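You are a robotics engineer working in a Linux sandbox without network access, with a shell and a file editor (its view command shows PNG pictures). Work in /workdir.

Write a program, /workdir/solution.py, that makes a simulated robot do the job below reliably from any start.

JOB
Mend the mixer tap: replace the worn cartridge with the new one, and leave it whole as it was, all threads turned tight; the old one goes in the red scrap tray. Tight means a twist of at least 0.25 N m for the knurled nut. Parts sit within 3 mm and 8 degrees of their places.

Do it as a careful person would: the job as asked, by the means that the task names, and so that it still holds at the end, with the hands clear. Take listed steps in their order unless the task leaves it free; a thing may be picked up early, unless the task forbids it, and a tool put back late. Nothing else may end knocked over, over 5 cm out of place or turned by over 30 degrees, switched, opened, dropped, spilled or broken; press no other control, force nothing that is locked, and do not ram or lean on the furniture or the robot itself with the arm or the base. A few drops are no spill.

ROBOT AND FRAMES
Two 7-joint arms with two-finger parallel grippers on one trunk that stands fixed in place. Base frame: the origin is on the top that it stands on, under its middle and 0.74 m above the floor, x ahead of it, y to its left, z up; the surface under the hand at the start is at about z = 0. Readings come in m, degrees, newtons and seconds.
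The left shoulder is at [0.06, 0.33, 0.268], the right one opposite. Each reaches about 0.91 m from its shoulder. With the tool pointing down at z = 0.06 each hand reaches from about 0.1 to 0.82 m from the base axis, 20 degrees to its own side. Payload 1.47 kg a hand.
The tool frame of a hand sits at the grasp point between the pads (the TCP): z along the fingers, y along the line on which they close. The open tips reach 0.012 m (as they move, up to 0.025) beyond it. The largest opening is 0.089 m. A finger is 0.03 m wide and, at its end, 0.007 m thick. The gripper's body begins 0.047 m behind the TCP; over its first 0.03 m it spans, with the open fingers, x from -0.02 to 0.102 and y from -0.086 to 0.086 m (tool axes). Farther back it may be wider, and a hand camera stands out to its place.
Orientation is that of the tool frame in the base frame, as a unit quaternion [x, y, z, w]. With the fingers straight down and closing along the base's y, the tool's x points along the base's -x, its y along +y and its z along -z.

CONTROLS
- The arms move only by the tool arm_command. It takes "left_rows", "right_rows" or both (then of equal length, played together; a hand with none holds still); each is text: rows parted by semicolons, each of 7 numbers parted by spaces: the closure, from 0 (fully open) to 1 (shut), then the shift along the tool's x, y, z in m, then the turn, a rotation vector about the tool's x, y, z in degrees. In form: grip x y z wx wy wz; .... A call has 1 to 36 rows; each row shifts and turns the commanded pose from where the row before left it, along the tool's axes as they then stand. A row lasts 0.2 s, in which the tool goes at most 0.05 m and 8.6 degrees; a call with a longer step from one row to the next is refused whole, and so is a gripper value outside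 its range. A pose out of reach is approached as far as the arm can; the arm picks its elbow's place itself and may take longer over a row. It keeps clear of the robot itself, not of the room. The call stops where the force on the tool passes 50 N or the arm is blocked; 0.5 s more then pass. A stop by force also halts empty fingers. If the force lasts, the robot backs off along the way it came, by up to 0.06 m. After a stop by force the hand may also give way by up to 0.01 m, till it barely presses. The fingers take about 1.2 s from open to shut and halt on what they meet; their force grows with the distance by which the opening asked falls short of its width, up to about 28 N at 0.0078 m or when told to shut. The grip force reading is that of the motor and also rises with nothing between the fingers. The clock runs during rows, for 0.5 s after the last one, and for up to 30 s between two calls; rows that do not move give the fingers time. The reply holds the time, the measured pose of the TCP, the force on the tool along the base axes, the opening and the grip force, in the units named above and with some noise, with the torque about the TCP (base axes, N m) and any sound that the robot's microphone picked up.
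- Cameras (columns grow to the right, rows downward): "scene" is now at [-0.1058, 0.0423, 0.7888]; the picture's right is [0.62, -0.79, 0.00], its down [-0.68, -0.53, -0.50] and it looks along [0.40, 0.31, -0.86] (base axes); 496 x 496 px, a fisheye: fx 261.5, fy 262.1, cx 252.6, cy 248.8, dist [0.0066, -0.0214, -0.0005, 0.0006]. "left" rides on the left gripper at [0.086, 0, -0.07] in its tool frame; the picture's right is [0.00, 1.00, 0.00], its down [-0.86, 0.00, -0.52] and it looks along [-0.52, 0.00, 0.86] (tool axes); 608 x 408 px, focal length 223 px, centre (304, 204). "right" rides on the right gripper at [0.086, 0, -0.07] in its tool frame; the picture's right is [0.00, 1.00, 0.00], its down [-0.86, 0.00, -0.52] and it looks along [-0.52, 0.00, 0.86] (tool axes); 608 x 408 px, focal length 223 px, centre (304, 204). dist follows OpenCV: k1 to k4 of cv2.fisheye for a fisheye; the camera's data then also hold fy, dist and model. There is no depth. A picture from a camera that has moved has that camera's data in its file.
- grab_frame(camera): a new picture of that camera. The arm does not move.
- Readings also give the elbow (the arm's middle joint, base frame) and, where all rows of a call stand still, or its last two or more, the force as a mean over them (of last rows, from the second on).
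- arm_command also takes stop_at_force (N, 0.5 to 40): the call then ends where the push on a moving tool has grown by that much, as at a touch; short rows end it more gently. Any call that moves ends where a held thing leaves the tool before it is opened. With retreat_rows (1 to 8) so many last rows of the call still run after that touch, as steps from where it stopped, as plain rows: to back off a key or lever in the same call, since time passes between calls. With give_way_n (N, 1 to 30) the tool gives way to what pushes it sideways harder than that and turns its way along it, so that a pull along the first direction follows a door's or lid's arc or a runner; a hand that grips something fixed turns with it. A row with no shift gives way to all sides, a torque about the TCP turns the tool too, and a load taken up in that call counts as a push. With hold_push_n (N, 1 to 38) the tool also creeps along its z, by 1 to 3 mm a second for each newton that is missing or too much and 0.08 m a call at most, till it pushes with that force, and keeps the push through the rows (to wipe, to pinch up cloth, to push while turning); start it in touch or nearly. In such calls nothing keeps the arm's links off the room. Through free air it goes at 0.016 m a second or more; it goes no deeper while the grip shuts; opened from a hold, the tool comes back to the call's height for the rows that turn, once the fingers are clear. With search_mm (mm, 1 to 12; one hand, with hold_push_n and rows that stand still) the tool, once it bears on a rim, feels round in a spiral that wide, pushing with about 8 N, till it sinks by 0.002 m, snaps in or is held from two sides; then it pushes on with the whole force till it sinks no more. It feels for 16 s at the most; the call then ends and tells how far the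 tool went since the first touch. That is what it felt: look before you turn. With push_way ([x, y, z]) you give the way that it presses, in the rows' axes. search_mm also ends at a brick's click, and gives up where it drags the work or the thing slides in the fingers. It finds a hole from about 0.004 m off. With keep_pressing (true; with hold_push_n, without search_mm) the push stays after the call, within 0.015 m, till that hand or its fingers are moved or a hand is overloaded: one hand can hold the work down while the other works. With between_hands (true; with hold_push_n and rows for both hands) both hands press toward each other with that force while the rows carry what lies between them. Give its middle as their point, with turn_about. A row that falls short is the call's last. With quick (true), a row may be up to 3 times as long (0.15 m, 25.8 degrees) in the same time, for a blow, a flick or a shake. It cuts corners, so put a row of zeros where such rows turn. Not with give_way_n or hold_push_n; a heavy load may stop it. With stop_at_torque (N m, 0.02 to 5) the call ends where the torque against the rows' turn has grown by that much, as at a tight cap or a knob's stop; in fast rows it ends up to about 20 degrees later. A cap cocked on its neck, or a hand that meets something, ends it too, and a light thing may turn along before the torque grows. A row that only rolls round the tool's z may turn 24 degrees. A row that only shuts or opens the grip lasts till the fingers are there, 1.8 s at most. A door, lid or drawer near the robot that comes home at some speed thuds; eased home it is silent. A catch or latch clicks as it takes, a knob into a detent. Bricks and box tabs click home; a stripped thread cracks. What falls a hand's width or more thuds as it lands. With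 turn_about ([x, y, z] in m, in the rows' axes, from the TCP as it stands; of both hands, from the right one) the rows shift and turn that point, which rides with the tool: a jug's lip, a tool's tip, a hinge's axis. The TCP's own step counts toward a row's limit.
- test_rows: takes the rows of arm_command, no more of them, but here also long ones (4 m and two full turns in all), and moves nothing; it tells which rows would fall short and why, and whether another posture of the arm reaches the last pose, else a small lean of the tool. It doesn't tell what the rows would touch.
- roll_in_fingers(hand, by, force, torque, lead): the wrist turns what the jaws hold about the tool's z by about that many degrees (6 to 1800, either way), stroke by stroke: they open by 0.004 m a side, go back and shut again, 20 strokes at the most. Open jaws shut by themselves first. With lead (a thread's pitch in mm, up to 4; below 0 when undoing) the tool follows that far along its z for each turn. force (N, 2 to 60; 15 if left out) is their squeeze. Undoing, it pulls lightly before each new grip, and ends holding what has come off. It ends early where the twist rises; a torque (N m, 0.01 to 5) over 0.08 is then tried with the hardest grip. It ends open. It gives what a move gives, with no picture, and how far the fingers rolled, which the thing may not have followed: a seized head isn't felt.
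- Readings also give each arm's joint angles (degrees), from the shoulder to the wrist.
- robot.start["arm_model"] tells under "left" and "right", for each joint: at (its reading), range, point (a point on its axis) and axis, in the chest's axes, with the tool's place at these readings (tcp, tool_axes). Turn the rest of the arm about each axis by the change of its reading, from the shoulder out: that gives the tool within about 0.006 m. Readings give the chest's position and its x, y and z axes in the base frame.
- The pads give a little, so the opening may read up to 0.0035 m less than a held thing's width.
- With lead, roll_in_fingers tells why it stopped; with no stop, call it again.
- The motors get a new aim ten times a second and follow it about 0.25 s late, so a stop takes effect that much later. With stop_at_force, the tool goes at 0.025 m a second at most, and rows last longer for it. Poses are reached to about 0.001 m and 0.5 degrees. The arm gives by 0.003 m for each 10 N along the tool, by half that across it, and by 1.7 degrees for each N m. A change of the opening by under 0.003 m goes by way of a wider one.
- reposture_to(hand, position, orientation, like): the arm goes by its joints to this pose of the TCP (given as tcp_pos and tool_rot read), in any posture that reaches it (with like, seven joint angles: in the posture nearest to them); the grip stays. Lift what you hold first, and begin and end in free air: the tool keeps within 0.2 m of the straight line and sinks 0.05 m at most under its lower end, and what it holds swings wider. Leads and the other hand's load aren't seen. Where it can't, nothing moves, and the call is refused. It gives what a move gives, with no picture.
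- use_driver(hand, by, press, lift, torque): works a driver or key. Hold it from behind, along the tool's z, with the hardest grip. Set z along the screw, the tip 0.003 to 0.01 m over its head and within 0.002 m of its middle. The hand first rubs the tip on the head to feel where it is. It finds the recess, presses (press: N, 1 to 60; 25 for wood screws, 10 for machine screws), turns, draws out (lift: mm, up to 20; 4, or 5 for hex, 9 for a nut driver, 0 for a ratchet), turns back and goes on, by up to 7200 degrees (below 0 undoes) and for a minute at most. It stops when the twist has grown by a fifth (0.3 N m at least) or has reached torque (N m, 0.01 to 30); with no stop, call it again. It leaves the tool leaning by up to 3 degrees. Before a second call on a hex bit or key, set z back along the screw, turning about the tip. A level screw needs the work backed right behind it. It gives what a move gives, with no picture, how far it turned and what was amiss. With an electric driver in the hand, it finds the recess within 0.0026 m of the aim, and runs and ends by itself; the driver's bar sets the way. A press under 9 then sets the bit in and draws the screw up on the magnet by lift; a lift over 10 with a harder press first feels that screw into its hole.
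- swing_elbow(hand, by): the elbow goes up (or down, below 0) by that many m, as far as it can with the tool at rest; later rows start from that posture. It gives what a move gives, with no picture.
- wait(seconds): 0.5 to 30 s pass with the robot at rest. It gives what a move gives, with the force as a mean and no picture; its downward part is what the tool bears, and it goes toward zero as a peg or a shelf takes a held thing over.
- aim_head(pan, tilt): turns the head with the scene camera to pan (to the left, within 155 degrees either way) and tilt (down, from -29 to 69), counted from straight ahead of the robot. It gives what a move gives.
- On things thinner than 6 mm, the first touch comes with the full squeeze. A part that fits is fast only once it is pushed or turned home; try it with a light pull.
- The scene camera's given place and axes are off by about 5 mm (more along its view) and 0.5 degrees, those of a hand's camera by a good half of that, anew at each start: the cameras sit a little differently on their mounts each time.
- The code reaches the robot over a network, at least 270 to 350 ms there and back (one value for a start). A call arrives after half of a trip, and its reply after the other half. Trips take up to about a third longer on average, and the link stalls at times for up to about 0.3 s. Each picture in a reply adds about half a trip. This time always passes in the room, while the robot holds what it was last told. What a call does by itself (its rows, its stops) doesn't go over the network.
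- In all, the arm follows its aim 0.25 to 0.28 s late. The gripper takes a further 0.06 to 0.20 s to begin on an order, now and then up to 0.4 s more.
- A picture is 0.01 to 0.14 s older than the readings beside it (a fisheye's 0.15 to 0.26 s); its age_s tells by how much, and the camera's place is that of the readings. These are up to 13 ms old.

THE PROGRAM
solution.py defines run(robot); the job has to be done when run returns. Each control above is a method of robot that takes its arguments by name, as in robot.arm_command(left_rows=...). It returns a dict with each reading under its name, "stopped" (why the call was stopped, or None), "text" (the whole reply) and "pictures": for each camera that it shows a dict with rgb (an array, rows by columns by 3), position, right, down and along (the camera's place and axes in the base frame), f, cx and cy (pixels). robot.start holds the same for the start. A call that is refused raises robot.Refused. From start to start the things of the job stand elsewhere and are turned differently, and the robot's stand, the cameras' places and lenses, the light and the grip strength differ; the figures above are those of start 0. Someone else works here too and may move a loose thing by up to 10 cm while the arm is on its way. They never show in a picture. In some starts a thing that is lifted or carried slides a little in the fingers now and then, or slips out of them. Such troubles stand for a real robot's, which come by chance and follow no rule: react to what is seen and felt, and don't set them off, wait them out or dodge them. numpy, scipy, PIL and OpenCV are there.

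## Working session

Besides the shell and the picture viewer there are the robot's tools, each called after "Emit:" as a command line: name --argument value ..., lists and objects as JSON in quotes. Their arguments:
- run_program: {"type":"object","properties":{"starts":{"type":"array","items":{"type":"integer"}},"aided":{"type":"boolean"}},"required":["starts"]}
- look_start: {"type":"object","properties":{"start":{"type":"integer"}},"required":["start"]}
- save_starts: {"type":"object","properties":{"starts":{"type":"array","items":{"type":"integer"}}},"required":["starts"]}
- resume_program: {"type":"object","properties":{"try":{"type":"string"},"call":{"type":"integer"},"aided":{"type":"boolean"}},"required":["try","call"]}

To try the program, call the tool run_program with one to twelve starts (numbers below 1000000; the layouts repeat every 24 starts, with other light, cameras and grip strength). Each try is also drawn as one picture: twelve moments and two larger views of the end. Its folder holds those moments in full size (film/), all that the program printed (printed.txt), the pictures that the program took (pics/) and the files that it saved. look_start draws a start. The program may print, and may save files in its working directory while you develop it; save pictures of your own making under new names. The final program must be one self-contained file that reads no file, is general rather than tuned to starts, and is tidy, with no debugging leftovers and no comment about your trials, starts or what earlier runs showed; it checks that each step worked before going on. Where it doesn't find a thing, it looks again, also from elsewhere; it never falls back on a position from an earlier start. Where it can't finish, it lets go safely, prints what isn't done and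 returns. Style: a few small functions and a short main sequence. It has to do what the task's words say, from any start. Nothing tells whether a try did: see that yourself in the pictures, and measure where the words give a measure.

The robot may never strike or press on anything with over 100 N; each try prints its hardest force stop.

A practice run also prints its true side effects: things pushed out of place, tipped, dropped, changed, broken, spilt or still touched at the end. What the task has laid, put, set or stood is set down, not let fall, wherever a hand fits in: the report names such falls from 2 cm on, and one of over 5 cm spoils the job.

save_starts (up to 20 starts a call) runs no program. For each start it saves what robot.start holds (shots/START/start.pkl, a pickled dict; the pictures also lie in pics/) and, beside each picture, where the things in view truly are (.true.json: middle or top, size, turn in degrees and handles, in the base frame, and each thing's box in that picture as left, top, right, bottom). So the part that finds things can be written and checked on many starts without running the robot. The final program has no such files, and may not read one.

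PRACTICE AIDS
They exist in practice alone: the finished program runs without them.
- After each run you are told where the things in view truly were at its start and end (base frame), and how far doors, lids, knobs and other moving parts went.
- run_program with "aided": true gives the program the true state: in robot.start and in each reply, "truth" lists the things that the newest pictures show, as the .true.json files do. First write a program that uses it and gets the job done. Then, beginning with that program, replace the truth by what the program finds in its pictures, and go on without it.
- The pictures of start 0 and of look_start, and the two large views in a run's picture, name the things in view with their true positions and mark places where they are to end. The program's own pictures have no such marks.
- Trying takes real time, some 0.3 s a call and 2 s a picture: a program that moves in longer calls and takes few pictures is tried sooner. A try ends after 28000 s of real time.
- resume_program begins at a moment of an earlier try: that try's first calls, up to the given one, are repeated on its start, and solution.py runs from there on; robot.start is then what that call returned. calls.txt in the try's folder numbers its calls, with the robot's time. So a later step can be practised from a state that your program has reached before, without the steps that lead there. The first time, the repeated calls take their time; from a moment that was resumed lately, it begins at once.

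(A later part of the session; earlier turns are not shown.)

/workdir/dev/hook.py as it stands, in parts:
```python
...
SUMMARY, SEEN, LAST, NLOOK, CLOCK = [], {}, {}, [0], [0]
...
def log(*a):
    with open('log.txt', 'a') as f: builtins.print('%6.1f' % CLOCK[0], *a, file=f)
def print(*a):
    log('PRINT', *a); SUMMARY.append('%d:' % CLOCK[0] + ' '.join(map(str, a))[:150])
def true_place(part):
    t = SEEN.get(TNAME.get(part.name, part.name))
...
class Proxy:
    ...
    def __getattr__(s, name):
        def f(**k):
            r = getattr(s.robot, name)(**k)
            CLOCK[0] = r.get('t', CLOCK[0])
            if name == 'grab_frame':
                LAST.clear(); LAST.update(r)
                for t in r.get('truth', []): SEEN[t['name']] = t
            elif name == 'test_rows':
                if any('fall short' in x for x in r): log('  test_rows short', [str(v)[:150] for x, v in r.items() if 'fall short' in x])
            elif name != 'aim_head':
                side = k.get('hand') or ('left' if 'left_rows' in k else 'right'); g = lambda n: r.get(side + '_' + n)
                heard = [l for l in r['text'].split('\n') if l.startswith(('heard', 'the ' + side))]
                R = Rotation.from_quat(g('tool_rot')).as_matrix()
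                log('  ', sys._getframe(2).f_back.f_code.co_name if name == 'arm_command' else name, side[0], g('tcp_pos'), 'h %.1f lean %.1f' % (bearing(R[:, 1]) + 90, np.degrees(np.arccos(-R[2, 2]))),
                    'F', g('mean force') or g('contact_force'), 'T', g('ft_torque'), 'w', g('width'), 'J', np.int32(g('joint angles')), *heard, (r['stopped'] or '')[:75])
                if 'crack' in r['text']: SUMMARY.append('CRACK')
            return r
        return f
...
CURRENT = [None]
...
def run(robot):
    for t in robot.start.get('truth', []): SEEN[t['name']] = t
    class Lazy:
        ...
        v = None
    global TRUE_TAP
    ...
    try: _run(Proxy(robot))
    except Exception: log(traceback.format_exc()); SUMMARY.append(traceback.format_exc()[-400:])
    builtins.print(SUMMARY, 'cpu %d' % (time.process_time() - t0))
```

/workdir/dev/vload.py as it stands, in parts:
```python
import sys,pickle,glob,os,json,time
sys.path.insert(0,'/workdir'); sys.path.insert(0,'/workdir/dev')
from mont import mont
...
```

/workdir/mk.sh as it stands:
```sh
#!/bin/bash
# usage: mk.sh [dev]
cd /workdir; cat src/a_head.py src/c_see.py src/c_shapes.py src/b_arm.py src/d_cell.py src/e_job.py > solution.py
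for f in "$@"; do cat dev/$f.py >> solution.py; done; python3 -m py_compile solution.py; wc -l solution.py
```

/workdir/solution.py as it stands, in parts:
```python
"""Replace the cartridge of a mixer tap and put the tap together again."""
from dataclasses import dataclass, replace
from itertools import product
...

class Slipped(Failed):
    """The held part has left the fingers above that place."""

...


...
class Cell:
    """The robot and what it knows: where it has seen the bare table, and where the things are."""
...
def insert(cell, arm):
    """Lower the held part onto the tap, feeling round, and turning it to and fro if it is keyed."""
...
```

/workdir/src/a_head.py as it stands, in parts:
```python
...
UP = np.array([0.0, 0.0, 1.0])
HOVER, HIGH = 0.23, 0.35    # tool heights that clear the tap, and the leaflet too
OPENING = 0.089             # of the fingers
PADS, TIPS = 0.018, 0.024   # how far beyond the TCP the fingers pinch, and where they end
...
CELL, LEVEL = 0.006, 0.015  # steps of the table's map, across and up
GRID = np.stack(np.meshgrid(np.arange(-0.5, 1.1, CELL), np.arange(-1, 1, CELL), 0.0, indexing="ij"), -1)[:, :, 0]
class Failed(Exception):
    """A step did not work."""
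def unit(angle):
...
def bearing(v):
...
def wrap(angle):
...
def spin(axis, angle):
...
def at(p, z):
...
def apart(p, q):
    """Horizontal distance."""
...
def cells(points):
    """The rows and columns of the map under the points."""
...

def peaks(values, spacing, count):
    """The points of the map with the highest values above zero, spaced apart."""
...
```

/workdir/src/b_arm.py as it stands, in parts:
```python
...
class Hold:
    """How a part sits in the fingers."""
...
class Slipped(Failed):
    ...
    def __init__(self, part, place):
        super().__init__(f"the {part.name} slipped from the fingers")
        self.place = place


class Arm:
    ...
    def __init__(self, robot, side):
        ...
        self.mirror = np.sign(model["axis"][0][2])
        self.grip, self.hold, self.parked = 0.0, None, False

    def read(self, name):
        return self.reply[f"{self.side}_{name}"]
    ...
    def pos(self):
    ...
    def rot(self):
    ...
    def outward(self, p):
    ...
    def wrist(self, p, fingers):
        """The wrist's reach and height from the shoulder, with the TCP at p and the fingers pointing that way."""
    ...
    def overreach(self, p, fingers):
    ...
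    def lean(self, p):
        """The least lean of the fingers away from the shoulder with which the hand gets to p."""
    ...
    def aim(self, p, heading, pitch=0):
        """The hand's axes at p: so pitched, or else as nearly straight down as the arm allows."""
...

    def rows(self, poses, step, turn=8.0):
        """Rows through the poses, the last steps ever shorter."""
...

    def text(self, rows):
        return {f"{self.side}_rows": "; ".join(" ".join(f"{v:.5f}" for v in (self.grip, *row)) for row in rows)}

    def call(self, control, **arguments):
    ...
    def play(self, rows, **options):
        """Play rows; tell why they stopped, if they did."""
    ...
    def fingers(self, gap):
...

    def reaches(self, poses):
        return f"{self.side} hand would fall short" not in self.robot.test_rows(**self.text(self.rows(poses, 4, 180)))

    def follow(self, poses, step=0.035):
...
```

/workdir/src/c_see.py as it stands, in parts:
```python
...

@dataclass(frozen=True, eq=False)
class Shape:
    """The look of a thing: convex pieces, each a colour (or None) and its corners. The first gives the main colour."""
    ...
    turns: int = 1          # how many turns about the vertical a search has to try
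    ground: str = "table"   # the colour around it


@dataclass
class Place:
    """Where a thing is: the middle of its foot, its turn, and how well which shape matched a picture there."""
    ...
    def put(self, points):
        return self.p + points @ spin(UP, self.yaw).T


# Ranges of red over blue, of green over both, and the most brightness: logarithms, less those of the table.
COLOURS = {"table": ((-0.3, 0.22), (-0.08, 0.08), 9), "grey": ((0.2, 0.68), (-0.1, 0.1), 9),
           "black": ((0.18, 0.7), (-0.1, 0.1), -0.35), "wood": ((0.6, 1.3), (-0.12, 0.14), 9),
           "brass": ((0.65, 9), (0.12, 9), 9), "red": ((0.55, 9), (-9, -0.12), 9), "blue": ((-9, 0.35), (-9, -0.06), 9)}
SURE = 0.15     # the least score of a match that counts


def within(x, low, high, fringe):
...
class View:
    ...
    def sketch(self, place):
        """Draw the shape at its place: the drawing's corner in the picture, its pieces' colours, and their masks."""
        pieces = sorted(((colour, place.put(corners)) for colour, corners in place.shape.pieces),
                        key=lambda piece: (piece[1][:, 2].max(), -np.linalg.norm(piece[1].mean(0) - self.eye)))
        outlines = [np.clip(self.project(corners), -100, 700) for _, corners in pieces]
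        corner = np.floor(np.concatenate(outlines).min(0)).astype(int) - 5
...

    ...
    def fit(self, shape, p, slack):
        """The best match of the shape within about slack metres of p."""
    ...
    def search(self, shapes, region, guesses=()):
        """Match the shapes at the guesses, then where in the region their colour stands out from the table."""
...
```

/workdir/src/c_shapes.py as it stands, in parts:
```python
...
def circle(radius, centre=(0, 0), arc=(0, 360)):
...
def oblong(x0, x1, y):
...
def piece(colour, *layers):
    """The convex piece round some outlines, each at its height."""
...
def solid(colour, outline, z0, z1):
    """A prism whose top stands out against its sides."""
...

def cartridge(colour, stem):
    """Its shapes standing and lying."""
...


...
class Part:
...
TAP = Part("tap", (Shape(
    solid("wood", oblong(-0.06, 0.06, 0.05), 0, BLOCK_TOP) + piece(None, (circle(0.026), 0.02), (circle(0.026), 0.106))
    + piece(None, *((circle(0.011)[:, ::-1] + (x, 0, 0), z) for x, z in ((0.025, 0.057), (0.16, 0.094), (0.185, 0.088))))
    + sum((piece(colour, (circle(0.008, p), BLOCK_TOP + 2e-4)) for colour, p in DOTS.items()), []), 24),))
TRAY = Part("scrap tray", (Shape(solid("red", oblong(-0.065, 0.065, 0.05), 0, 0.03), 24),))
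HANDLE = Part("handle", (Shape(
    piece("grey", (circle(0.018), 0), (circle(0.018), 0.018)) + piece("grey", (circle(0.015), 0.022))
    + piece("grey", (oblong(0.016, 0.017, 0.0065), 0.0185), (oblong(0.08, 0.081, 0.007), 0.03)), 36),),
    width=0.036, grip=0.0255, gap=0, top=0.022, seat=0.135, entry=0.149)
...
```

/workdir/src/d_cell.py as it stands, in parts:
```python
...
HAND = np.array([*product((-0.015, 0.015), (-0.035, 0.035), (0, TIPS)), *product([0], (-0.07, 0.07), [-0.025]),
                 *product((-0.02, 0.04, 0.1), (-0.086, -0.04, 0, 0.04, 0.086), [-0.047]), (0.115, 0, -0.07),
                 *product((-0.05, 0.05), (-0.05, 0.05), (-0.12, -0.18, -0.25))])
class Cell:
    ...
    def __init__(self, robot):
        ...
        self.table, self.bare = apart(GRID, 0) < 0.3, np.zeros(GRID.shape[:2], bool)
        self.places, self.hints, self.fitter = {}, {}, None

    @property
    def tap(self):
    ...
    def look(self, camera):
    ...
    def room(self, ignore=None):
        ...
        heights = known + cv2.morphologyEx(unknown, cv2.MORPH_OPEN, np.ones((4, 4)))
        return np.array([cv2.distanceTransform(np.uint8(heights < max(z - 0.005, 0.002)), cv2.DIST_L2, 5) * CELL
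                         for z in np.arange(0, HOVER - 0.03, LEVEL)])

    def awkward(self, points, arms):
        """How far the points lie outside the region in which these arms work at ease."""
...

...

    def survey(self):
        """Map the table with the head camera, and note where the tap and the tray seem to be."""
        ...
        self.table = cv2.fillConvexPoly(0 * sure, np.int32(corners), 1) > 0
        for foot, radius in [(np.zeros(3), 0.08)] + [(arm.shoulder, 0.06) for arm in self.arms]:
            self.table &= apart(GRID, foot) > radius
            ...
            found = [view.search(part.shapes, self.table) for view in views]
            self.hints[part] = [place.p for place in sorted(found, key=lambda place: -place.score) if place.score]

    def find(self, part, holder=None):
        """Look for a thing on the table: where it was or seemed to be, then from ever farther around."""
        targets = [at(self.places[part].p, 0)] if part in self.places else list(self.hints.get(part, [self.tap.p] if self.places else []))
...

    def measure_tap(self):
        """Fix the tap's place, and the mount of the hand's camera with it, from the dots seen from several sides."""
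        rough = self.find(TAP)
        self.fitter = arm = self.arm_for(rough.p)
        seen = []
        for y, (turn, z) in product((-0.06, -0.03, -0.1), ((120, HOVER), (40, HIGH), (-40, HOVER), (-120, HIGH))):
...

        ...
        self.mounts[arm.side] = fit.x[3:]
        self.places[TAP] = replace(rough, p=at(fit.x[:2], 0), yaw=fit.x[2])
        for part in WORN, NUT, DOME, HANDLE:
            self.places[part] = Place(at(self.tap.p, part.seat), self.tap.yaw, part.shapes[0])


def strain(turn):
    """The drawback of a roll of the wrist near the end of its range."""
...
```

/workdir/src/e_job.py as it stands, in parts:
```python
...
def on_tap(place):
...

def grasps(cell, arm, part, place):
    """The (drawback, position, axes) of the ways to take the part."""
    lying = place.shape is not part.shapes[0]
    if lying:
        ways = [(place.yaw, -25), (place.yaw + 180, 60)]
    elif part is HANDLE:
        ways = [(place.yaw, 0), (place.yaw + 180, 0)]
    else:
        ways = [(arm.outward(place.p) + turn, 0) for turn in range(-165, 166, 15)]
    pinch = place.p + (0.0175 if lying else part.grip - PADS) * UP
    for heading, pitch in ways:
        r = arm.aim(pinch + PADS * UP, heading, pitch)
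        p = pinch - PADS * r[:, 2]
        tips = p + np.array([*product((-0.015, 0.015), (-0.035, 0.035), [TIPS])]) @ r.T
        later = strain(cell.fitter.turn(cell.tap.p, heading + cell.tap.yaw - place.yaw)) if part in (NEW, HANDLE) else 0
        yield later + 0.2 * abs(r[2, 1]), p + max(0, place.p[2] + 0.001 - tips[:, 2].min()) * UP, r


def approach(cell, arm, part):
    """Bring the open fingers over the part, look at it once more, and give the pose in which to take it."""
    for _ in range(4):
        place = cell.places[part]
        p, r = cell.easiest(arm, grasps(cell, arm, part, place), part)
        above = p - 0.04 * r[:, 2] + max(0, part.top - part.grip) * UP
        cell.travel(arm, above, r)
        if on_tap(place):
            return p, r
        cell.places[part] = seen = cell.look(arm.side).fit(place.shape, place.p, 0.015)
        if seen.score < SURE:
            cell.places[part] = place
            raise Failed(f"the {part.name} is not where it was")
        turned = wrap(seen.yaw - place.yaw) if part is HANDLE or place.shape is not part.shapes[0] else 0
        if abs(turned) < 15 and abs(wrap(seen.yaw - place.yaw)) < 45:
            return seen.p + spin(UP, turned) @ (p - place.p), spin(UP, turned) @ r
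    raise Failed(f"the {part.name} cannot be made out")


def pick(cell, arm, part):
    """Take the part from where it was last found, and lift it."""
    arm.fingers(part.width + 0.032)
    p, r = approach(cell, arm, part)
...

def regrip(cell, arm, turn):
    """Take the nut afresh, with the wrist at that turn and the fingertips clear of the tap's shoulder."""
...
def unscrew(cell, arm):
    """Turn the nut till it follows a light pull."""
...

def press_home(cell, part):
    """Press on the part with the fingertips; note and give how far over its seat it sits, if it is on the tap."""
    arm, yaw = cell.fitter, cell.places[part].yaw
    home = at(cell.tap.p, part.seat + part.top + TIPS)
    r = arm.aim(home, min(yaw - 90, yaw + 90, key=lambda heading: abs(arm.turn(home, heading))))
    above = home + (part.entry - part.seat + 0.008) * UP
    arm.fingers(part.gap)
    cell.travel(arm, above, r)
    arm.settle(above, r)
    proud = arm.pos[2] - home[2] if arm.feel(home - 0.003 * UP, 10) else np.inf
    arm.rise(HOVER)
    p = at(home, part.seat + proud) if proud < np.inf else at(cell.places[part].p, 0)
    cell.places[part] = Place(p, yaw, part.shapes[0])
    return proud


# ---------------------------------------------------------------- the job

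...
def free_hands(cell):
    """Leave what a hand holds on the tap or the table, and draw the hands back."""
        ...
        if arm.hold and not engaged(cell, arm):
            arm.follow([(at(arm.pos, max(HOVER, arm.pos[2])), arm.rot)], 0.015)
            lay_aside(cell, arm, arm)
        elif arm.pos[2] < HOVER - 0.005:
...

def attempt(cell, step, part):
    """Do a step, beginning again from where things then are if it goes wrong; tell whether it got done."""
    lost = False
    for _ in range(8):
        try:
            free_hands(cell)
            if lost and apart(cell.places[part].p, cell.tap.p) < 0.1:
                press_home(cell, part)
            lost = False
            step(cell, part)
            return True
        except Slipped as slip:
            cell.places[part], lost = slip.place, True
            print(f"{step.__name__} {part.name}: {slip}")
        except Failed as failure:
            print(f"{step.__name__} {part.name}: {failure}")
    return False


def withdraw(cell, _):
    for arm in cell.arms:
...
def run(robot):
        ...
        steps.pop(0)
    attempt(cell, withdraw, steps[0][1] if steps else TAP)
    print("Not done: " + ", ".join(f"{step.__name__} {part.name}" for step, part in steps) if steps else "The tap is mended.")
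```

View /workdir/v/m.png

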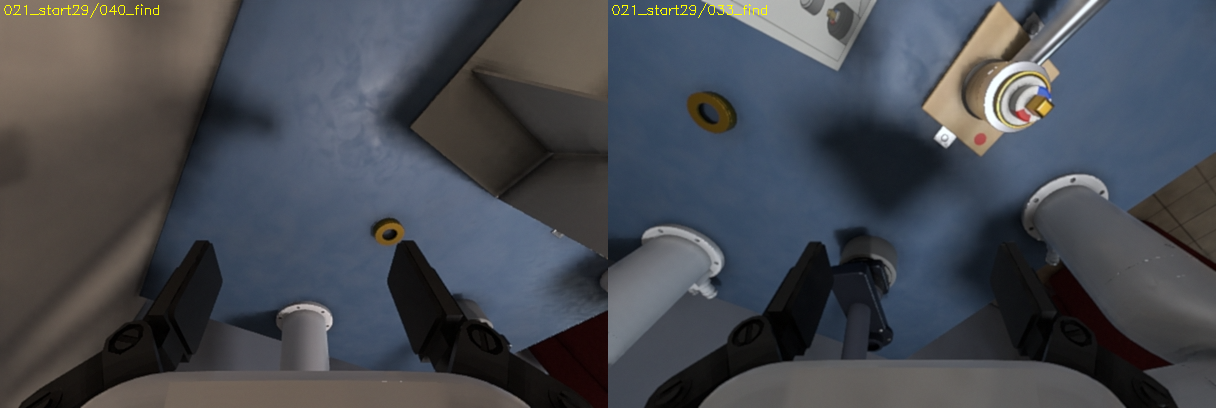

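```bash
cd /workdir; mkdir -p dev/old/v21 && cp src/*.py dev/hook.py dev/old/v21/ && python3 - <<'E'
import re
def sub(f, a, b, n=1):
    s=open(f).read(); assert s.count(a)>=1, (f,a); open(f,'w').write(s.replace(a,b) if n==0 else s.replace(a,b,n))
def between(f, a, b, new):
    s=open(f).read(); i=s.index(a); j=s.index(b,i) if b else len(s); open(f,'w').write(s[:i]+new+s[j:])

# ---- seeing
f='src/c_see.py'
sub(f,'''    ground: str = "table"   # the colour around it
''','''    ground: str = "table"   # the colour around it
    axis: tuple = (0, 0, 1)     # where its top points
''')
sub(f,'''        pieces = sorted(((colour, place.put(corners)) for colour, corners in place.shape.pieces),
                        key=lambda piece: (piece[1][:, 2].max(), -np.linalg.norm(piece[1].mean(0) - self.eye)))
''','''        front = place.axis * np.sign(place.axis @ (self.eye - place.p))
        pieces = sorted(((colour, place.put(corners)) for colour, corners in place.shape.pieces),
                        key=lambda piece: ((piece[1] @ front).max().round(5), -apart(piece[1].mean(0), self.eye)))
''')
sub(f,'''        return self.p + points @ spin(UP, self.yaw).T
''','''        return self.p + points @ spin(UP, self.yaw).T

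    @property
    def axis(self):
        return spin(UP, self.yaw) @ self.shape.axis

    @property
    def upright(self):
        return self.axis[2] > 0.9
''')

f='src/c_shapes.py'
between(f,'def cartridge(','@dataclass(frozen=True, eq=False)\nclass Part','''def resting(pieces, middle, turns, falls, ground="table"):
    """The shapes of a part upright, and fallen over by each rotation vector, with its middle over the origin."""
    shapes = [Shape(pieces, turns, ground)]
    for fall in falls:
        r = spin(fall, 1)
        turned = [(colour, (corners - middle * UP) @ r.T) for colour, corners in pieces]
        lowest = turned[0][1][:, 2].min()
        shapes.append(Shape([(colour, corners - lowest * UP) for colour, corners in turned],
                            turns if fall[1] > 90 else max(turns, 18), ground, tuple(r[:, 2])))
    return tuple(shapes)


def cartridge(colour, stem):
    pieces = solid(colour, circle(0.0175), 0, 0.036) + solid(stem, oblong(-0.0048, 0.0048, 0.0048), 0.051, 0.066)
    neck = piece(None, (circle(0.012), 0.036), (circle(0.012), 0.051))
    lying = resting(pieces[::2] + neck, 0.028, 18, [(0, 90, 0)], None)[1]
    for shade, arc in ("blue", (-32, 32)), (colour, (32, 148)), ("red", (148, 212)), (colour, (212, 328)):
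        sector = np.concatenate([circle(0.0117, arc=arc), circle(0.0057, arc=arc)])
        pieces += piece(shade, (sector, 0.036), (sector, 0.051))
    return Shape(pieces, 18, None), lying


''')
between(f,'HANDLE = Part(',None,'''HANDLE = Part("handle", resting(
    piece("grey", (circle(0.018), 0), (circle(0.018), 0.018), (circle(0.015), 0.022))
    + piece("grey", (circle(0.015), 0.0221)) + piece("grey", (circle(0.018), -1e-4))
    + piece("grey", (oblong(0.016, 0.017, 0.0065), 0.0185), (oblong(0.08, 0.081, 0.007), 0.03)),
    0.011, 36, [(90, 0, 0), (-90, 0, 0), (0, 172, 0)]),
    width=0.036, grip=0.0255, gap=0, top=0.0255, seat=0.135, entry=0.149)
DOME = Part("trim dome", resting(
    piece("black", (circle(0.027), 0), (circle(0.027), 0.016), (circle(0.022), 0.0235), (circle(0.013), 0.0255))
    + piece(None, (circle(0.013), 0.0256)) + piece(None, (circle(0.0245), -1e-4)),
    0.01, 1, [(0, 90, 0), (0, 180, 0)]),
    width=0.054, grip=0.0255, gap=0.032, top=0.0275, seat=0.103, entry=0.149)
NUT = Part("knurled nut", resting(
    solid("brass", circle(0.024), 0, 0.0143) + piece(None, (circle(0.0123), 0.0145)) + piece(None, (circle(0.02), -1e-4)),
    0.007, 1, [(0, 90, 0), (0, 180, 0)]),
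    width=0.048, grip=0.025, gap=0.032, top=0.0165, seat=0.105, entry=0.149)
NEW = Part("new cartridge", cartridge("grey", "brass"), width=0.024, grip=0.063, gap=0, top=0.069, seat=0.08, entry=0.113)
WORN = replace(NEW, name="worn cartridge", shapes=cartridge("wood", None))
''')

# ---- arm
f='src/b_arm.py'
sub(f,'''        self.grip, self.hold, self.parked = 0.0, None, False
''','''        self.grip, self.hold, self.parked = 0.0, None, False
        self.home = at(self.shoulder + 0.4 * unit(self.outward(self.pos)), HIGH)
''')
between(f,'    def rows(self','    def text(','''    def rows(self, p, r, step, turn=8.0):
        """Rows straight to the pose, the last steps ever shorter."""
        shift, twist = self.rot.T @ (p - self.pos), Rotation.from_matrix(self.rot.T @ r).as_rotvec(degrees=True)
        n = int(max(np.linalg.norm(shift) / step, np.linalg.norm(twist) / turn)) + 1
        marks = np.append(np.arange(n), [n - 0.4, n - 0.1, n]) / n
        return [[*(shift @ spin(twist, a) * (b - a)), *(twist * (b - a))] for a, b in zip(marks, marks[1:])]

''')
between(f,'    def reaches(',None,'''    def reaches(self, p, r):
        return f"{self.side} hand would fall short" not in self.robot.test_rows(**self.text(self.rows(p, r, 4, 180)))

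    def move(self, p, r, step=0.035):
        stopped = self.play(self.rows(p, r, step))
        if stopped or np.linalg.norm(self.pos - p) > 0.015:
            raise Failed(f"the {self.side} hand did not get through: {stopped or 'out of reach'}")

    def settle(self, p, r):
        """Go to a pose close by, exactly."""
        for _ in range(2):
            if np.linalg.norm(self.pos - p) > 0.0008 or np.linalg.norm(self.rot - r) > 0.02:
                self.move(p, r, 0.02)

    def feel(self, p, force):
        """Go slowly toward p; tell whether the hand touched something on the way."""
        return bool(self.play(self.rows(p, self.rot, 0.005), stop_at_force=force))

    def rise(self, z):
        if self.pos[2] < z - 0.01:
            self.move(at(self.pos, z), self.aim(at(self.pos, z), self.heading))

    def repose(self, p, r, joints):
        stopped = self.call("reposture_to", hand=self.side, position=p.tolist(),
                            orientation=Rotation.from_matrix(r).as_quat().tolist(), like=[float(j) for j in joints])
        if stopped:
            raise Failed(f"the {self.side} arm did not get through: {stopped}")

    def swing(self, p, heading):
        """Go by the joints to p, with the elbow up in the arm's own plane."""
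        upper, fore, r = 0.2977, 0.3512, self.aim(p, heading)
        reach, height = self.wrist(p, r[:, 2])
        d = np.clip(np.hypot(reach, height), 0.1, 0.64)
        lift = np.degrees(np.arctan2(reach, height) - np.arccos((upper**2 + d**2 - fore**2) / (2 * upper * d))) - 10
        bend = 203 - np.degrees(np.arccos((upper**2 + fore**2 - d**2) / (2 * upper * fore)))
        self.repose(p, r, [self.mirror * self.outward(p), lift, 0, bend, 0,
                           180 - lift - bend - self.lean(p), -self.mirror * self.turn(p, heading)])

    def park(self, parked=True):
        """Stand upright, out of the way of the other arm and the head camera, or come down, where the arm began."""
        if parked != self.parked:
            out = self.outward(self.home)
            self.rise(HIGH)
            self.swing(self.home, out)
            if parked:
                p = self.shoulder + 0.12 * unit(out) + 0.86 * UP
                self.repose(p, self.aim(p, out, 175), [self.mirror * out, -9, 0, 49, 0, -35, 0])
            self.parked = parked

    def arc(self, p):
        """The points that the hand passes as it swings to p."""
        ends = [(self.outward(q), apart(q, self.shoulder)) for q in (self.pos, p)]
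        return np.array([self.shoulder + reach * unit(angle) for angle, reach in np.linspace(*ends, 30)])
''')

# ---- cell
f='src/d_cell.py'
sub(f,'''        self.places, self.hints, self.fitter = {}, {}, None
''','''        self.places, self.hints, self.fitter, self.inset = {}, {}, None, None
''')
between(f,'    def awkward(','    def survey(','''    def awkward(self, points, *arms):
        """How far the points lie outside the region in which these arms work at ease, the helper's elbow over the table."""
        cost = 0
        for arm in self.arms:
            reach = apart(points, arm.shoulder)
            cost += np.maximum(0, (0.22 if set(arms) == {arm} else 0.28) - reach) + (arm in arms) * np.maximum(0, reach - 0.6)
            if arm in arms and arm is not self.fitter:
                elbow = arm.shoulder - (points - arm.shoulder) * np.maximum(0, 0.42 / (reach[..., None] + 1e-6) - 1)
                cost += 3 * np.maximum(0, 0.1 - lookup(self.inset, elbow))
        return cost

    def arm_for(self, p, wanted=None):
        return min(self.arms, key=lambda arm: apart(p, arm.shoulder) + 10 * self.awkward(p, arm) - 0.5 * (arm is wanted))

    def travel(self, arm, p, r):
        """Move one hand up, across and down to a pose, high where it passes anything tall, with the other arm parked."""
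        for each in sorted(self.arms, key=lambda each: each is arm):
            each.park(each is not arm)
        heading = bearing(r[:, 1]) + 90
        if apart(arm.pos, p) > 0.015 or abs(arm.turn(p, heading) - arm.turn(p, arm.heading)) > 15:
            room = lookup(self.room()[-1], arm.arc(p))
            z = max(p[2], HOVER if room.min() > min(0.12, room[0] - 0.02, room[-1] - 0.02) else HIGH)
            arm.rise(z)
            arm.swing(at(p, z), heading)
        if np.linalg.norm(arm.pos - p) > 0.002 or np.linalg.norm(arm.rot - r) > 0.03:
            arm.move(p, r)

    def hover(self, arm, options, part):
        """Of some (drawback, position, axes), go above the pose that has the most room round the hand, and give it."""
        room = self.room(ignore=part)

        def cost(option):
            drawback, p, r = option
            hand = p + HAND @ r.T
            levels = np.clip(np.int32(hand[:, 2] / LEVEL), 0, len(room) - 1)
            clear = room[(levels, *cells(hand).T)]
            return (drawback + np.maximum(0, 0.035 - clear).sum() + 10 * arm.overreach(p, r[:, 2])
                    + strain(arm.turn(p, bearing(r[:, 1]) + 90)))

        for _, p, r in sorted(options, key=cost)[:4]:
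            self.travel(arm, p + 0.045 * UP, r)
            if arm.reaches(p, r):
                return p, r
        raise Failed(f"the {arm.side} hand cannot get down there")

''')
sub(f,'''        for foot, radius in [(np.zeros(3), 0.08)]''','''        self.inset = distances(self.table) - distances(~self.table)
        for foot, radius in [(np.zeros(3), 0.08)]''')
sub(f,'''        return np.array([cv2.distanceTransform(np.uint8(heights < max(z - 0.005, 0.002)), cv2.DIST_L2, 5) * CELL
                         for z in np.arange(0, HOVER - 0.03, LEVEL)])
''','''        return np.array([distances(heights < max(z - 0.005, 0.002)) for z in np.arange(0, HOVER - 0.03, LEVEL)])
''')
between(f,'    def find(','    def measure_tap(','''    def peek(self, arm, target):
        """Take a picture from as nearly over the target as the hand gets at ease."""
        cost = apart(GRID, target) + 5 * np.maximum(0, 0.14 - self.room()[-1]) + 2 * self.awkward(GRID, arm)
        spot = at(GRID.reshape(-1, 3)[cost.argmin()], HOVER)
        turn = arm.turn(spot, bearing(target - spot)) % 180 - 90 if apart(target, spot) > 0.04 else 0
        if not arm.hold and arm.grip:
            arm.fingers(OPENING)
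        self.travel(arm, spot, arm.aim(spot, arm.outward(spot) + turn))
        return self.look(arm.side)

    def find(self, part, holder=None):
        """Look for a thing on the table: where it was or seemed to be, then from ever farther around."""
        targets = [at(self.places[part].p, 0)] if part in self.places else list(self.hints.get(part, []))
        targets += sorted(peaks(self.room()[0] - 0.06, 0.2, 14), key=lambda p: apart(p, targets[0] if targets else 0))
        vacant = np.all([self.table] + [apart(GRID, place.p) > 0.035 for other, place in self.places.items()
                                        if other not in (part, TRAY)], 0)
        for _ in range(14):
            target = targets.pop(0)
            arm = holder or self.arm_for(target, self.fitter)
            place = self.peek(arm, target).search(part.shapes, vacant & (apart(GRID, arm.pos) < 0.35), [target])
            if place.score > SURE and apart(place.p, target) < 0.12:
                self.places[part] = place
                return place
            targets = [place.p] + targets if place.score > SURE else targets + [target]
        raise Failed(f"the {part.name} is nowhere to be seen")

''')
sub(f,'''        rough = self.find(TAP)
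        self.fitter = arm = self.arm_for(rough.p)
''','''        rough = self.find(TAP)
        self.fitter = arm = min(self.arms, key=lambda arm: apart(rough.p, arm.shoulder))
''')
sub(f,'''        self.places[TAP] = replace(rough, p=at(fit.x[:2], 0), yaw=fit.x[2])
''','''        self.places[TAP] = replace(rough, p=at(fit.x[:2], 0), yaw=fit.x[2])
        self.hints[NEW] = [self.tap.p]
''')
sub(f,'''if place.score]
''','''if place.score]
        if self.hints[TAP]:
            self.fitter = min(self.arms, key=lambda arm: apart(self.hints[TAP][0], arm.shoulder))
''')
f='src/a_head.py'
sub(f,'''def peaks(''','''def lookup(values, points):
    return values[tuple(np.moveaxis(cells(points), -1, 0))]


def distances(free):
    """For each cell, the distance to the nearest one that is not free."""
    return cv2.distanceTransform(np.uint8(free), cv2.DIST_L2, 5) * CELL


def peaks(''')

# ---- job
f='src/e_job.py'
between(f,'def grasps(','def regrip(','''def grasps(cell, arm, part, place):
    """The (drawback, position, axes) of the ways to take the part; a fallen one so that a quarter turn lifts its top."""
    if place.upright:
        pinch = place.p + (part.grip - PADS) * UP
        turns = (0, 180) if part is HANDLE else range(0, 360, 15)
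        ways = [(place.yaw + turn, 0) for turn in turns]
    else:
        pinch = place.p + max(0.012, place.shape.pieces[0][1][:, 2].mean()) * UP
        yaws = np.arange(0, 360, 30) if place.shape.turns == 1 else [place.yaw + 180 * (part is HANDLE)]
        ways = [(yaw + turn, pitch * (part is not WORN)) for yaw in yaws for turn, pitch in ((0, -25), (180, 60))]
    for heading, pitch in ways:
        r = arm.aim(pinch + PADS * UP, heading, pitch)
        p = pinch - PADS * r[:, 2]
        tips = p + np.array([*product((-0.015, 0.015), (-0.035, 0.035), [TIPS])]) @ r.T
        later = strain(cell.fitter.turn(cell.tap.p, heading + cell.tap.yaw - place.yaw)) if part in (NEW, HANDLE) else 0
        yield later + 0.2 * abs(r[2, 1]), p + max(0, place.p[2] + 0.001 - tips[:, 2].min()) * UP, r


def approach(cell, arm, part):
    """Bring the open fingers over the part, look at it once more, and give the pose in which to take it."""
    for _ in range(4):
        place = cell.places[part]
        p, r = cell.hover(arm, grasps(cell, arm, part, place), part)
        if on_tap(place):
            return p, r
        seen = cell.look(arm.side).fit(place.shape, place.p, 0.015)
        if seen.score < SURE:
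            raise Failed(f"the {part.name} is not where it was")
        cell.places[part] = seen
        turned = wrap(seen.yaw - place.yaw)
        if abs(turned) < 20:
            return seen.p + spin(UP, turned) @ (p - place.p), spin(UP, turned) @ r
    raise Failed(f"the {part.name} cannot be made out")


def pick(cell, arm, part):
    """Take the part from where it was last found, and lift it."""
    arm.fingers(part.width + 0.035)
    p, r = approach(cell, arm, part)
    arm.settle(at(p, arm.pos[2]), r)
    if arm.feel(p, 5) and np.linalg.norm(arm.pos - p) > 0.003:
        raise Failed(f"the fingers met something beside the {part.name}")
    arm.settle(p, r)
    arm.fingers(0)
    place, pitch = cell.places[part], np.degrees(np.arctan2(r[2, 0], -r[2, 2]))
    if abs(arm.read("width") - part.width) > (0.003 if place.upright and r[2, 2] < -0.99 else 0.013):
        raise Failed(f"the fingers did not get the {part.name}")
    if not place.upright and part is not WORN:
        pitch -= 90 * np.sign(pitch)
    arm.hold = Hold(part, place.yaw - arm.heading, round(pitch), part.grip - PADS if place.upright else 0.022)
    if part is NUT and on_tap(place):
        unscrew(cell, arm)
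    del cell.places[part]
    arm.move(arm.pos + max(0.03, on_tap(place) * (part.entry + 0.008 - place.p[2])) * UP, arm.rot, 0.01)


def release(cell, arm, p):
    """Let go of the part, which stands at p, and draw back."""
    hold, arm.hold = arm.hold, None
    if hold:
        cell.places[hold.part] = Place(p, arm.heading + hold.yaw, hold.part.shapes[0])
    arm.fingers(arm.read("width") + 0.02)
    if arm.rot[2, 2] > -0.99:
        arm.move(arm.pos - 0.04 * arm.rot[:, 2], arm.rot, 0.02)
    arm.rise(HOVER)


def set_down(cell, arm, spots):
    """Stand the held part on the handiest of the spots."""
    hold, options = arm.hold, []
    for (rank, spot), turn in product(enumerate(spots), range(-150, 151, 15)):
        pinch = spot + hold.drop * UP
        r = arm.aim(pinch + PADS * UP, arm.outward(spot) + turn, hold.pitch)
        options.append((0.02 * rank + 0.2 * abs(r[2, 1]), pinch - PADS * r[:, 2], r))
    p, r = cell.hover(arm, options, hold.part)
    if not arm.feel(p - 0.02 * UP, 3) or arm.pos[2] > p[2] + 0.025:
        raise Failed(f"the {hold.part.name} does not come to stand")
    release(cell, arm, at(p + PADS * r[:, 2], 0))


def lay_aside(cell, arm, next_arm):
    """Stand the held part where the table is free, near the tap, off the edge and in reach of the arm that will take it."""
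    room, size = cell.room(), max(apart(corners, 0).max() for _, corners in arm.hold.part.shapes[0].pieces)
    merit = (2 + 8 * np.minimum(room[0], size + 0.045) + 4 * np.minimum(room[4], 0.12) + np.minimum(cell.inset, 0.22)
             - apart(GRID, cell.tap.p) - 5 * cell.awkward(GRID, arm, next_arm))
    set_down(cell, arm, peaks(merit, 0.08, 8))


def tip_up(cell, arm, part):
    """Push a part that lies on its side over onto its foot."""
    place = cell.places[part]
    start = place.p + 0.04 * place.axis + (0.027 + TIPS) * UP
    arm.fingers(0)
    p, r = cell.hover(arm, [(0, start, arm.aim(start, place.yaw + turn)) for turn in (0, 90, 180, 270)], part)
    if not arm.feel(p, 5):
        arm.feel(p - 0.058 * place.axis, 8)
    arm.rise(HOVER)


def take(cell, part, wanted):
    """Get the part upright into the wanted hand, by way of the table where that hand cannot take it so."""
    for _ in range(5):
        place = cell.places[part] if on_tap(cell.places[part]) else cell.find(part)
        arm = cell.arm_for(place.p, wanted)
        if part is HANDLE and abs(place.axis[2]) < 0.5:
            tip_up(cell, arm, part)
            continue
        pick(cell, arm, part)
        if arm is wanted and not arm.hold.pitch:
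            return
        lay_aside(cell, arm, wanted)
    raise Failed(f"the {part.name} cannot be taken upright")


''')
between(f,'def press_home(','# ---------------------------------------------------------------- the job','''def press_home(cell, part):
    """Press on the part with the fingertips; note and give how far over its seat it sits, if it is on the tap."""
    arm, place = cell.fitter, cell.places[part]
    home = at(cell.tap.p, part.seat + part.top + TIPS)
    r = arm.aim(home, min(place.yaw - 90, place.yaw + 90, key=lambda heading: abs(arm.turn(home, heading))))
    above = home + (part.entry - part.seat + 0.008) * UP
    arm.fingers(part.gap)
    cell.travel(arm, above, r)
    arm.settle(above, r)
    arm.feel(home - 0.007 * UP, 10)
    proud = arm.pos[2] - home[2]
    arm.rise(HOVER)
    cell.places[part] = replace(place, p=at(home, part.seat + proud) if proud > -0.003 else at(place.p, 0))
    return proud


''')
sub(f,'''            arm.follow([(at(arm.pos, max(HOVER, arm.pos[2])), arm.rot)], 0.015)
''','''            arm.move(at(arm.pos, max(HOVER, arm.pos[2])), arm.rot, 0.015)
''')
between(f,'def attempt(','def withdraw(','''def attempt(cell, step, part):
    """Do a step, beginning again from where things then are if it goes wrong; tell whether it got done."""
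    for again in range(8):
        try:
            free_hands(cell)
            if again and part in cell.places and apart(cell.places[part].p, cell.tap.p) < 0.1:
                press_home(cell, part)
            step(cell, part)
            return True
        except Failed as failure:
            print(f"{step.__name__} {part.name}: {failure}")
            if isinstance(failure, Slipped):
                cell.places[failure.part] = failure.place
    return False


''')
sub(f,'''    attempt(cell, withdraw, steps[0][1] if steps else TAP)''','''    attempt(cell, withdraw, TRAY)''')
f='src/b_arm.py'
sub(f,'''        self.place = place
''','''        self.part, self.place = part, place
''')
f='dev/hook.py'
sub(f,"np.arccos(-R[2, 2])","np.arccos(min(1, -R[2, 2]))")
sub(f,'''def print(*a):
    log('PRINT', *a); SUMMARY.append('%d:' % CLOCK[0] + ' '.join(map(str, a))[:150])''','''def print(*a):
    log('PRINT', *a); SUMMARY.append('%d:' % CLOCK[0] + ' '.join(map(str, a))[:110])
    if sum('nowhere' in s for s in SUMMARY) >= 2 or len(SUMMARY) > 9: raise KeyboardInterrupt''')
sub(f,"    except Exception: log(traceback.format_exc()); SUMMARY.append(traceback.format_exc()[-400:])","    except KeyboardInterrupt: SUMMARY.append('ABORT')\n    except Exception: log(traceback.format_exc()); SUMMARY.append(traceback.format_exc()[-400:])")
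sub(f,"                if 'crack' in r['text']: SUMMARY.append('CRACK')","                if 'crack' in r['text']: SUMMARY.append('CRACK')\n                if 'leant' in r['text']: SUMMARY.append('%d LEANT' % CLOCK[0])")
sub(f,"'cpu %d' % (time.process_time() - t0))","'cpu %d t %d' % (time.process_time() - t0, CLOCK[0]))")
E
grep -n "follow\|awkward\|easiest\|unfold" src/*.py; ./mk.sh hook; python3 -c "import solution"; wc -l src/*.py
```

```text
src/d_cell.py:41:    def awkward(self, points, *arms):
src/d_cell.py:53:        return min(self.arms, key=lambda arm: apart(p, arm.shoulder) + 10 * self.awkward(p, arm) - 0.5 * (arm is wanted))
src/d_cell.py:110:        cost = apart(GRID, target) + 5 * np.maximum(0, 0.14 - self.room()[-1]) + 2 * self.awkward(GRID, arm)
src/e_job.py:93:             - apart(GRID, cell.tap.p) - 5 * cell.awkward(GRID, arm, next_arm))
src/e_job.py:135:    """Turn the nut till it follows a light pull."""
1046 solution.py
   70 src/a_head.py
  168 src/b_arm.py
  169 src/c_see.py
   80 src/c_shapes.py
  169 src/d_cell.py
  280 src/e_job.py
  936 total
```

```bash
cd /workdir; cat > dev/ed.py <<'E'
import os
os.chdir('/workdir')
def path(f): return f if '/' in f else 'src/'+[x for x in os.listdir('src') if x.endswith(f+'.py')][0]
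def sub(f, a, b):
    f=path(f); s=open(f).read(); assert s.count(a)==1, (f,s.count(a),a); open(f,'w').write(s.replace(a,b))
def between(f, a, b, new):
    f=path(f); s=open(f).read(); i=s.index(a); j=s.index(b,i) if b else len(s); open(f,'w').write(s[:i]+new+s[j:])
E
python3 - <<'E'
import sys; sys.path.insert(0,'/workdir/dev')
from ed import *
sub('shapes','(0, 172, 0)','(0, 186, 0)')
sub('arm','class Slipped(Failed):','class Slipped(Exception):')
sub('job','except Failed as failure:','except (Failed, Slipped) as failure:')
sub('head','from dataclasses','from contextlib import suppress\nfrom dataclasses')
sub('cell','''            self.travel(arm, p + 0.045 * UP, r)
            if arm.reaches(p, r):
                return p, r
''','''            with suppress(Failed):
                self.travel(arm, p + 0.045 * UP, r)
                if arm.reaches(p, r):
                    return p, r
''')
between('cell','        for _ in range(14):','        raise Failed(f"the {part.name} is nowhere','''        for _ in range(14):
            if not targets:
                break
            target = targets.pop(0)
            arm = holder or self.arm_for(target, self.fitter)
            with suppress(Failed):
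                place = self.peek(arm, target).search(part.shapes, vacant & (apart(GRID, arm.pos) < 0.35), [target])
                if place.score > SURE and apart(place.p, target) < 0.12:
                    self.places[part] = place
                    return place
                if place.score > SURE:
                    targets.insert(0, place.p)
''')
sub('dev/hook.py',"            r = getattr(s.robot, name)(**k)\n","            try: r = getattr(s.robot, name)(**k)\n            except s.robot.Refused as e: log('REFUSED', name, e, str(k)[:200]); SUMMARY.append('%d REFUSED' % CLOCK[0]); raise\n")
E
cat mk.sh; cat > dev/exp1.py <<'E'

# ======== experiment: topple the parts and right them again
def flipped(place):
    r = spin(UP, 180); s = place.shape
    return replace(place, yaw=place.yaw + 180, shape=Shape([(c, k @ r.T) for c, k in s.pieces], s.turns, s.ground, (s.axis[0], s.axis[1], -s.axis[2])))
def photos(cell, part):
    p = at(cell.places[part].p, 0); CURRENT[0] = part; arm = cell.fitter
    for d in (0, 0), (0.09, 0.03), (-0.05, -0.09):
        with suppress(Failed):
            cell.peek(arm, p + [*d, 0]).search(part.shapes, apart(GRID, p) < 0.15, [p])
            log('TRUTH', true_place(part)[1])
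def topple(cell, part):
    place = cell.find(part); arm = cell.fitter
    log('TOPPLE', part.name, true_place(part)[1])
    cell.places[part] = flipped(place)
    if part is HANDLE and not place.upright: tip_up(cell, arm, part)
    else: pick(cell, arm, part); lay_aside(cell, arm, arm)
    photos(cell, part)
    SUMMARY.append('%s tilt %s' % (part.name[:4], true_place(part)[1]['tilt']))
def right(cell, part):
    take(cell, part, cell.fitter); lay_aside(cell, cell.fitter, cell.fitter); cell.find(part)
    SUMMARY.append('righted %s %s' % (part.name[:4], true_place(part)[1]['tilt']))
def _run(robot):
    cell = Cell(robot)
    global print
    def print(*a): log('PRINT', *a); SUMMARY.append('%d:' % CLOCK[0] + ' '.join(map(str, a))[:90])
    def once(step, part):
        try: free_hands(cell); step(cell, part)
        except (Failed, Slipped) as e:
            print(step.__name__, part.name, e)
            if isinstance(e, Slipped): cell.places[part] = e.place
    attempt(cell, inspect, NEW)
    once(topple, NEW); once(right, NEW)
    for part in HANDLE, DOME, NUT:
        attempt(cell, remove, part)
        once(topple, part); once(topple, part); once(right, part)
    attempt(cell, withdraw, TRAY)
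E
./mk.sh hook; cat dev/exp1.py >> solution.py; python3 -c "import solution"
```

```text
#!/bin/bash
# usage: mk.sh [dev]
cd /workdir; cat src/a_head.py src/c_see.py src/c_shapes.py src/b_arm.py src/d_cell.py src/e_job.py > solution.py
for f in "$@"; do cat dev/$f.py >> solution.py; done; python3 -m py_compile solution.py; wc -l solution.py
1053 solution.py
```

Emit:
run_program --starts '[0,11,17]' --aided true

```text
start 0: the program ran to its end; ended at 293 s after 170 calls; force stops 0; side effects: mt lever is still touched; picture: runs/022_start0/film.png
truly, at the start (base frame, m): new cartridge middle [0.764, 0.199, 0.035], turned -131.0 degrees; tap handle middle [0.548, 0.065, 0.15], turned 180.0 degrees; trim dome middle [0.58, 0.065, 0.117], turned 180.0 degrees; scrap top [0.02, 0.195, 0.004], turned 176.0 degrees; leaflet middle [0.548, -0.216, 0.133], turned 162.0 degrees
truly, at the end (base frame, m): new cartridge middle [0.764, 0.199, 0.035], turned -131.0 degrees; tap handle middle [0.399, 0.175, 0.041], turned -126.0 degrees; trim dome middle [0.58, 0.065, 0.117], turned 180.0 degrees; worn cartridge middle [0.58, 0.065, 0.115], turned 180.0 degrees; scrap top [0.02, 0.195, 0.004], turned 176.0 degrees; red scrap tray middle [0.02, 0.195, 0.015], turned 176.0 degrees
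'113:remove handle: the left hand did not get through: out of reach', '172:topple handle the handle is not where it was', '223:topple handle the left hand did not get through: out of reach', '226:right handle the left hand did not get through: out of reach', '229:remove trim dome: the left hand did not get through: out of reach', '231:remove trim dome: the left hand did not get through: out of reach', '233:remove trim dome: the left hand did not get through: out of reach', '235:remove trim dome: the left hand did not get through: out of reach', '238:remove trim dome: the left hand did not get through: out of reach', '240:remove trim dome: the left hand did not get through: out of reach', '242:remove trim dome: the left hand did not get through: out of reach', '244:remove trim dome: the left hand did not get through: out of reach', '246:topple trim dome the left hand did not get through: out of reach', '249:topple trim dome the left hand did not get through: out of reach', '251:right trim dome the left hand did not get through: out of reach', '253:remove knurled nut: the left hand did not get through: out of reach', '256:remove knurled nut: the left hand did not get through: out of reach', '258:remove knurled nut: the left hand did not get through: out of reach', '260:remove knurled nut: the left hand did not get through: out of reach', '262:remove knurled nut: the left hand did not get through: out of reach', '264:remove knurled nut: the left hand did not get through: out of reach', '267:remove knurled nut: the left hand did not get through: out of reach', '269:remove knurled nut: the left hand did not get through: out of reach', '271:topple knurled nut the left hand did not get through: out of reach', '273:topple knurled nut the left hand did not get through: out of reach',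 '275:right knurled nut the left hand did not get through: out of reach', '277:withdraw scrap tray: the left hand did not get through: out of reach', '280:withdraw scrap tray: the left hand did not get through: out of reach', '282:withdraw scrap tray: the left hand did not get through: out of reach', '284:withdraw scrap tray: the left hand did not get through: out of reach', '286:withdraw scrap tray: the left hand did not get through: out of reach', '288:withdraw scrap tray: the left hand did not get through: out of reach', '291:withdraw scrap tray: the left hand did not get through: out of reach', '293:withdraw scrap tray: the left hand did not get through: out of reach'] cpu 18 t 293

start 11: the program ran to its end; ended at 710 s after 369 calls; force stops 0; side effects: none; picture: runs/022_start11/film.png
truly, at the start (base frame, m): new cartridge middle [0.126, 0.066, 0.035], turned 99.0 degrees; tap handle middle [0.235, -0.152, 0.15], turned -90.0 degrees; trim dome middle [0.235, -0.12, 0.117], turned -90.0 degrees; scrap top [0.105, -0.68, 0.004], turned -94.0 degrees; leaflet middle [0.535, -0.245, 0.133], turned -78.0 degrees
truly, at the end (base frame, m): new cartridge middle [0.284, 0.028, 0.035], turned -56.0 degrees; tap handle middle [0.397, 0.097, 0.012], turned 54.0 degrees; knurled nut middle [0.334, -0.004, 0.008], turned -15.0 degrees; trim dome middle [0.318, 0.136, 0.014], turned -21.0 degrees; worn cartridge middle [0.235, -0.12, 0.115], turned -90.0 degrees; scrap top [0.105, -0.68, 0.004], turned -94.0 degrees
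['tap err [1.2 0.4] 0.0', '88 LEANT', '89 LEANT', '91 LEANT', '93 LEANT', 'new  tilt 90', '172:right new cartridge the new cartridge is not where it was', '217 LEANT', '220 LEANT', 'hand tilt 90', 'hand tilt 174', 'righted hand 174', 'trim tilt 90', 'trim tilt 180', 'righted trim 180', '659:topple knurled nut the fingers met something beside the knurled nut', '681:topple knurled nut the fingers met something beside the knurled nut', '698:right knurled nut the fingers met something beside the knurled nut'] cpu 76 t 709

start 17: the program ran to its end; ended at 883 s after 457 calls; force stops 0; side effects: none; picture: runs/022_start17/film.png
truly, at the start (base frame, m): new cartridge middle [0.317, 0.132, 0.035], turned 178.0 degrees; tap handle middle [0.165, 0.152, 0.15], turned 90.0 degrees; trim dome middle [0.165, 0.12, 0.117], turned 90.0 degrees; scrap top [0.295, 0.68, 0.004], turned 86.0 degrees; red scrap tray middle [0.295, 0.68, 0.015], turned 86.0 degrees
truly, at the end (base frame, m): 
['tap err [0.1 0.8] -0.1', '91:topple new cartridge the new cartridge slipped from the fingers', 'righted new  0', 'hand tilt 90', 'hand tilt 90', '470:right handle the handle slipped from the fingers', '510:topple trim dome the trim dome is not where it was', 'trim tilt 90', 'righted trim 0', 'knur tilt 90', 'knur tilt 180', 'righted knur 180'] cpu 101 t 882
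```

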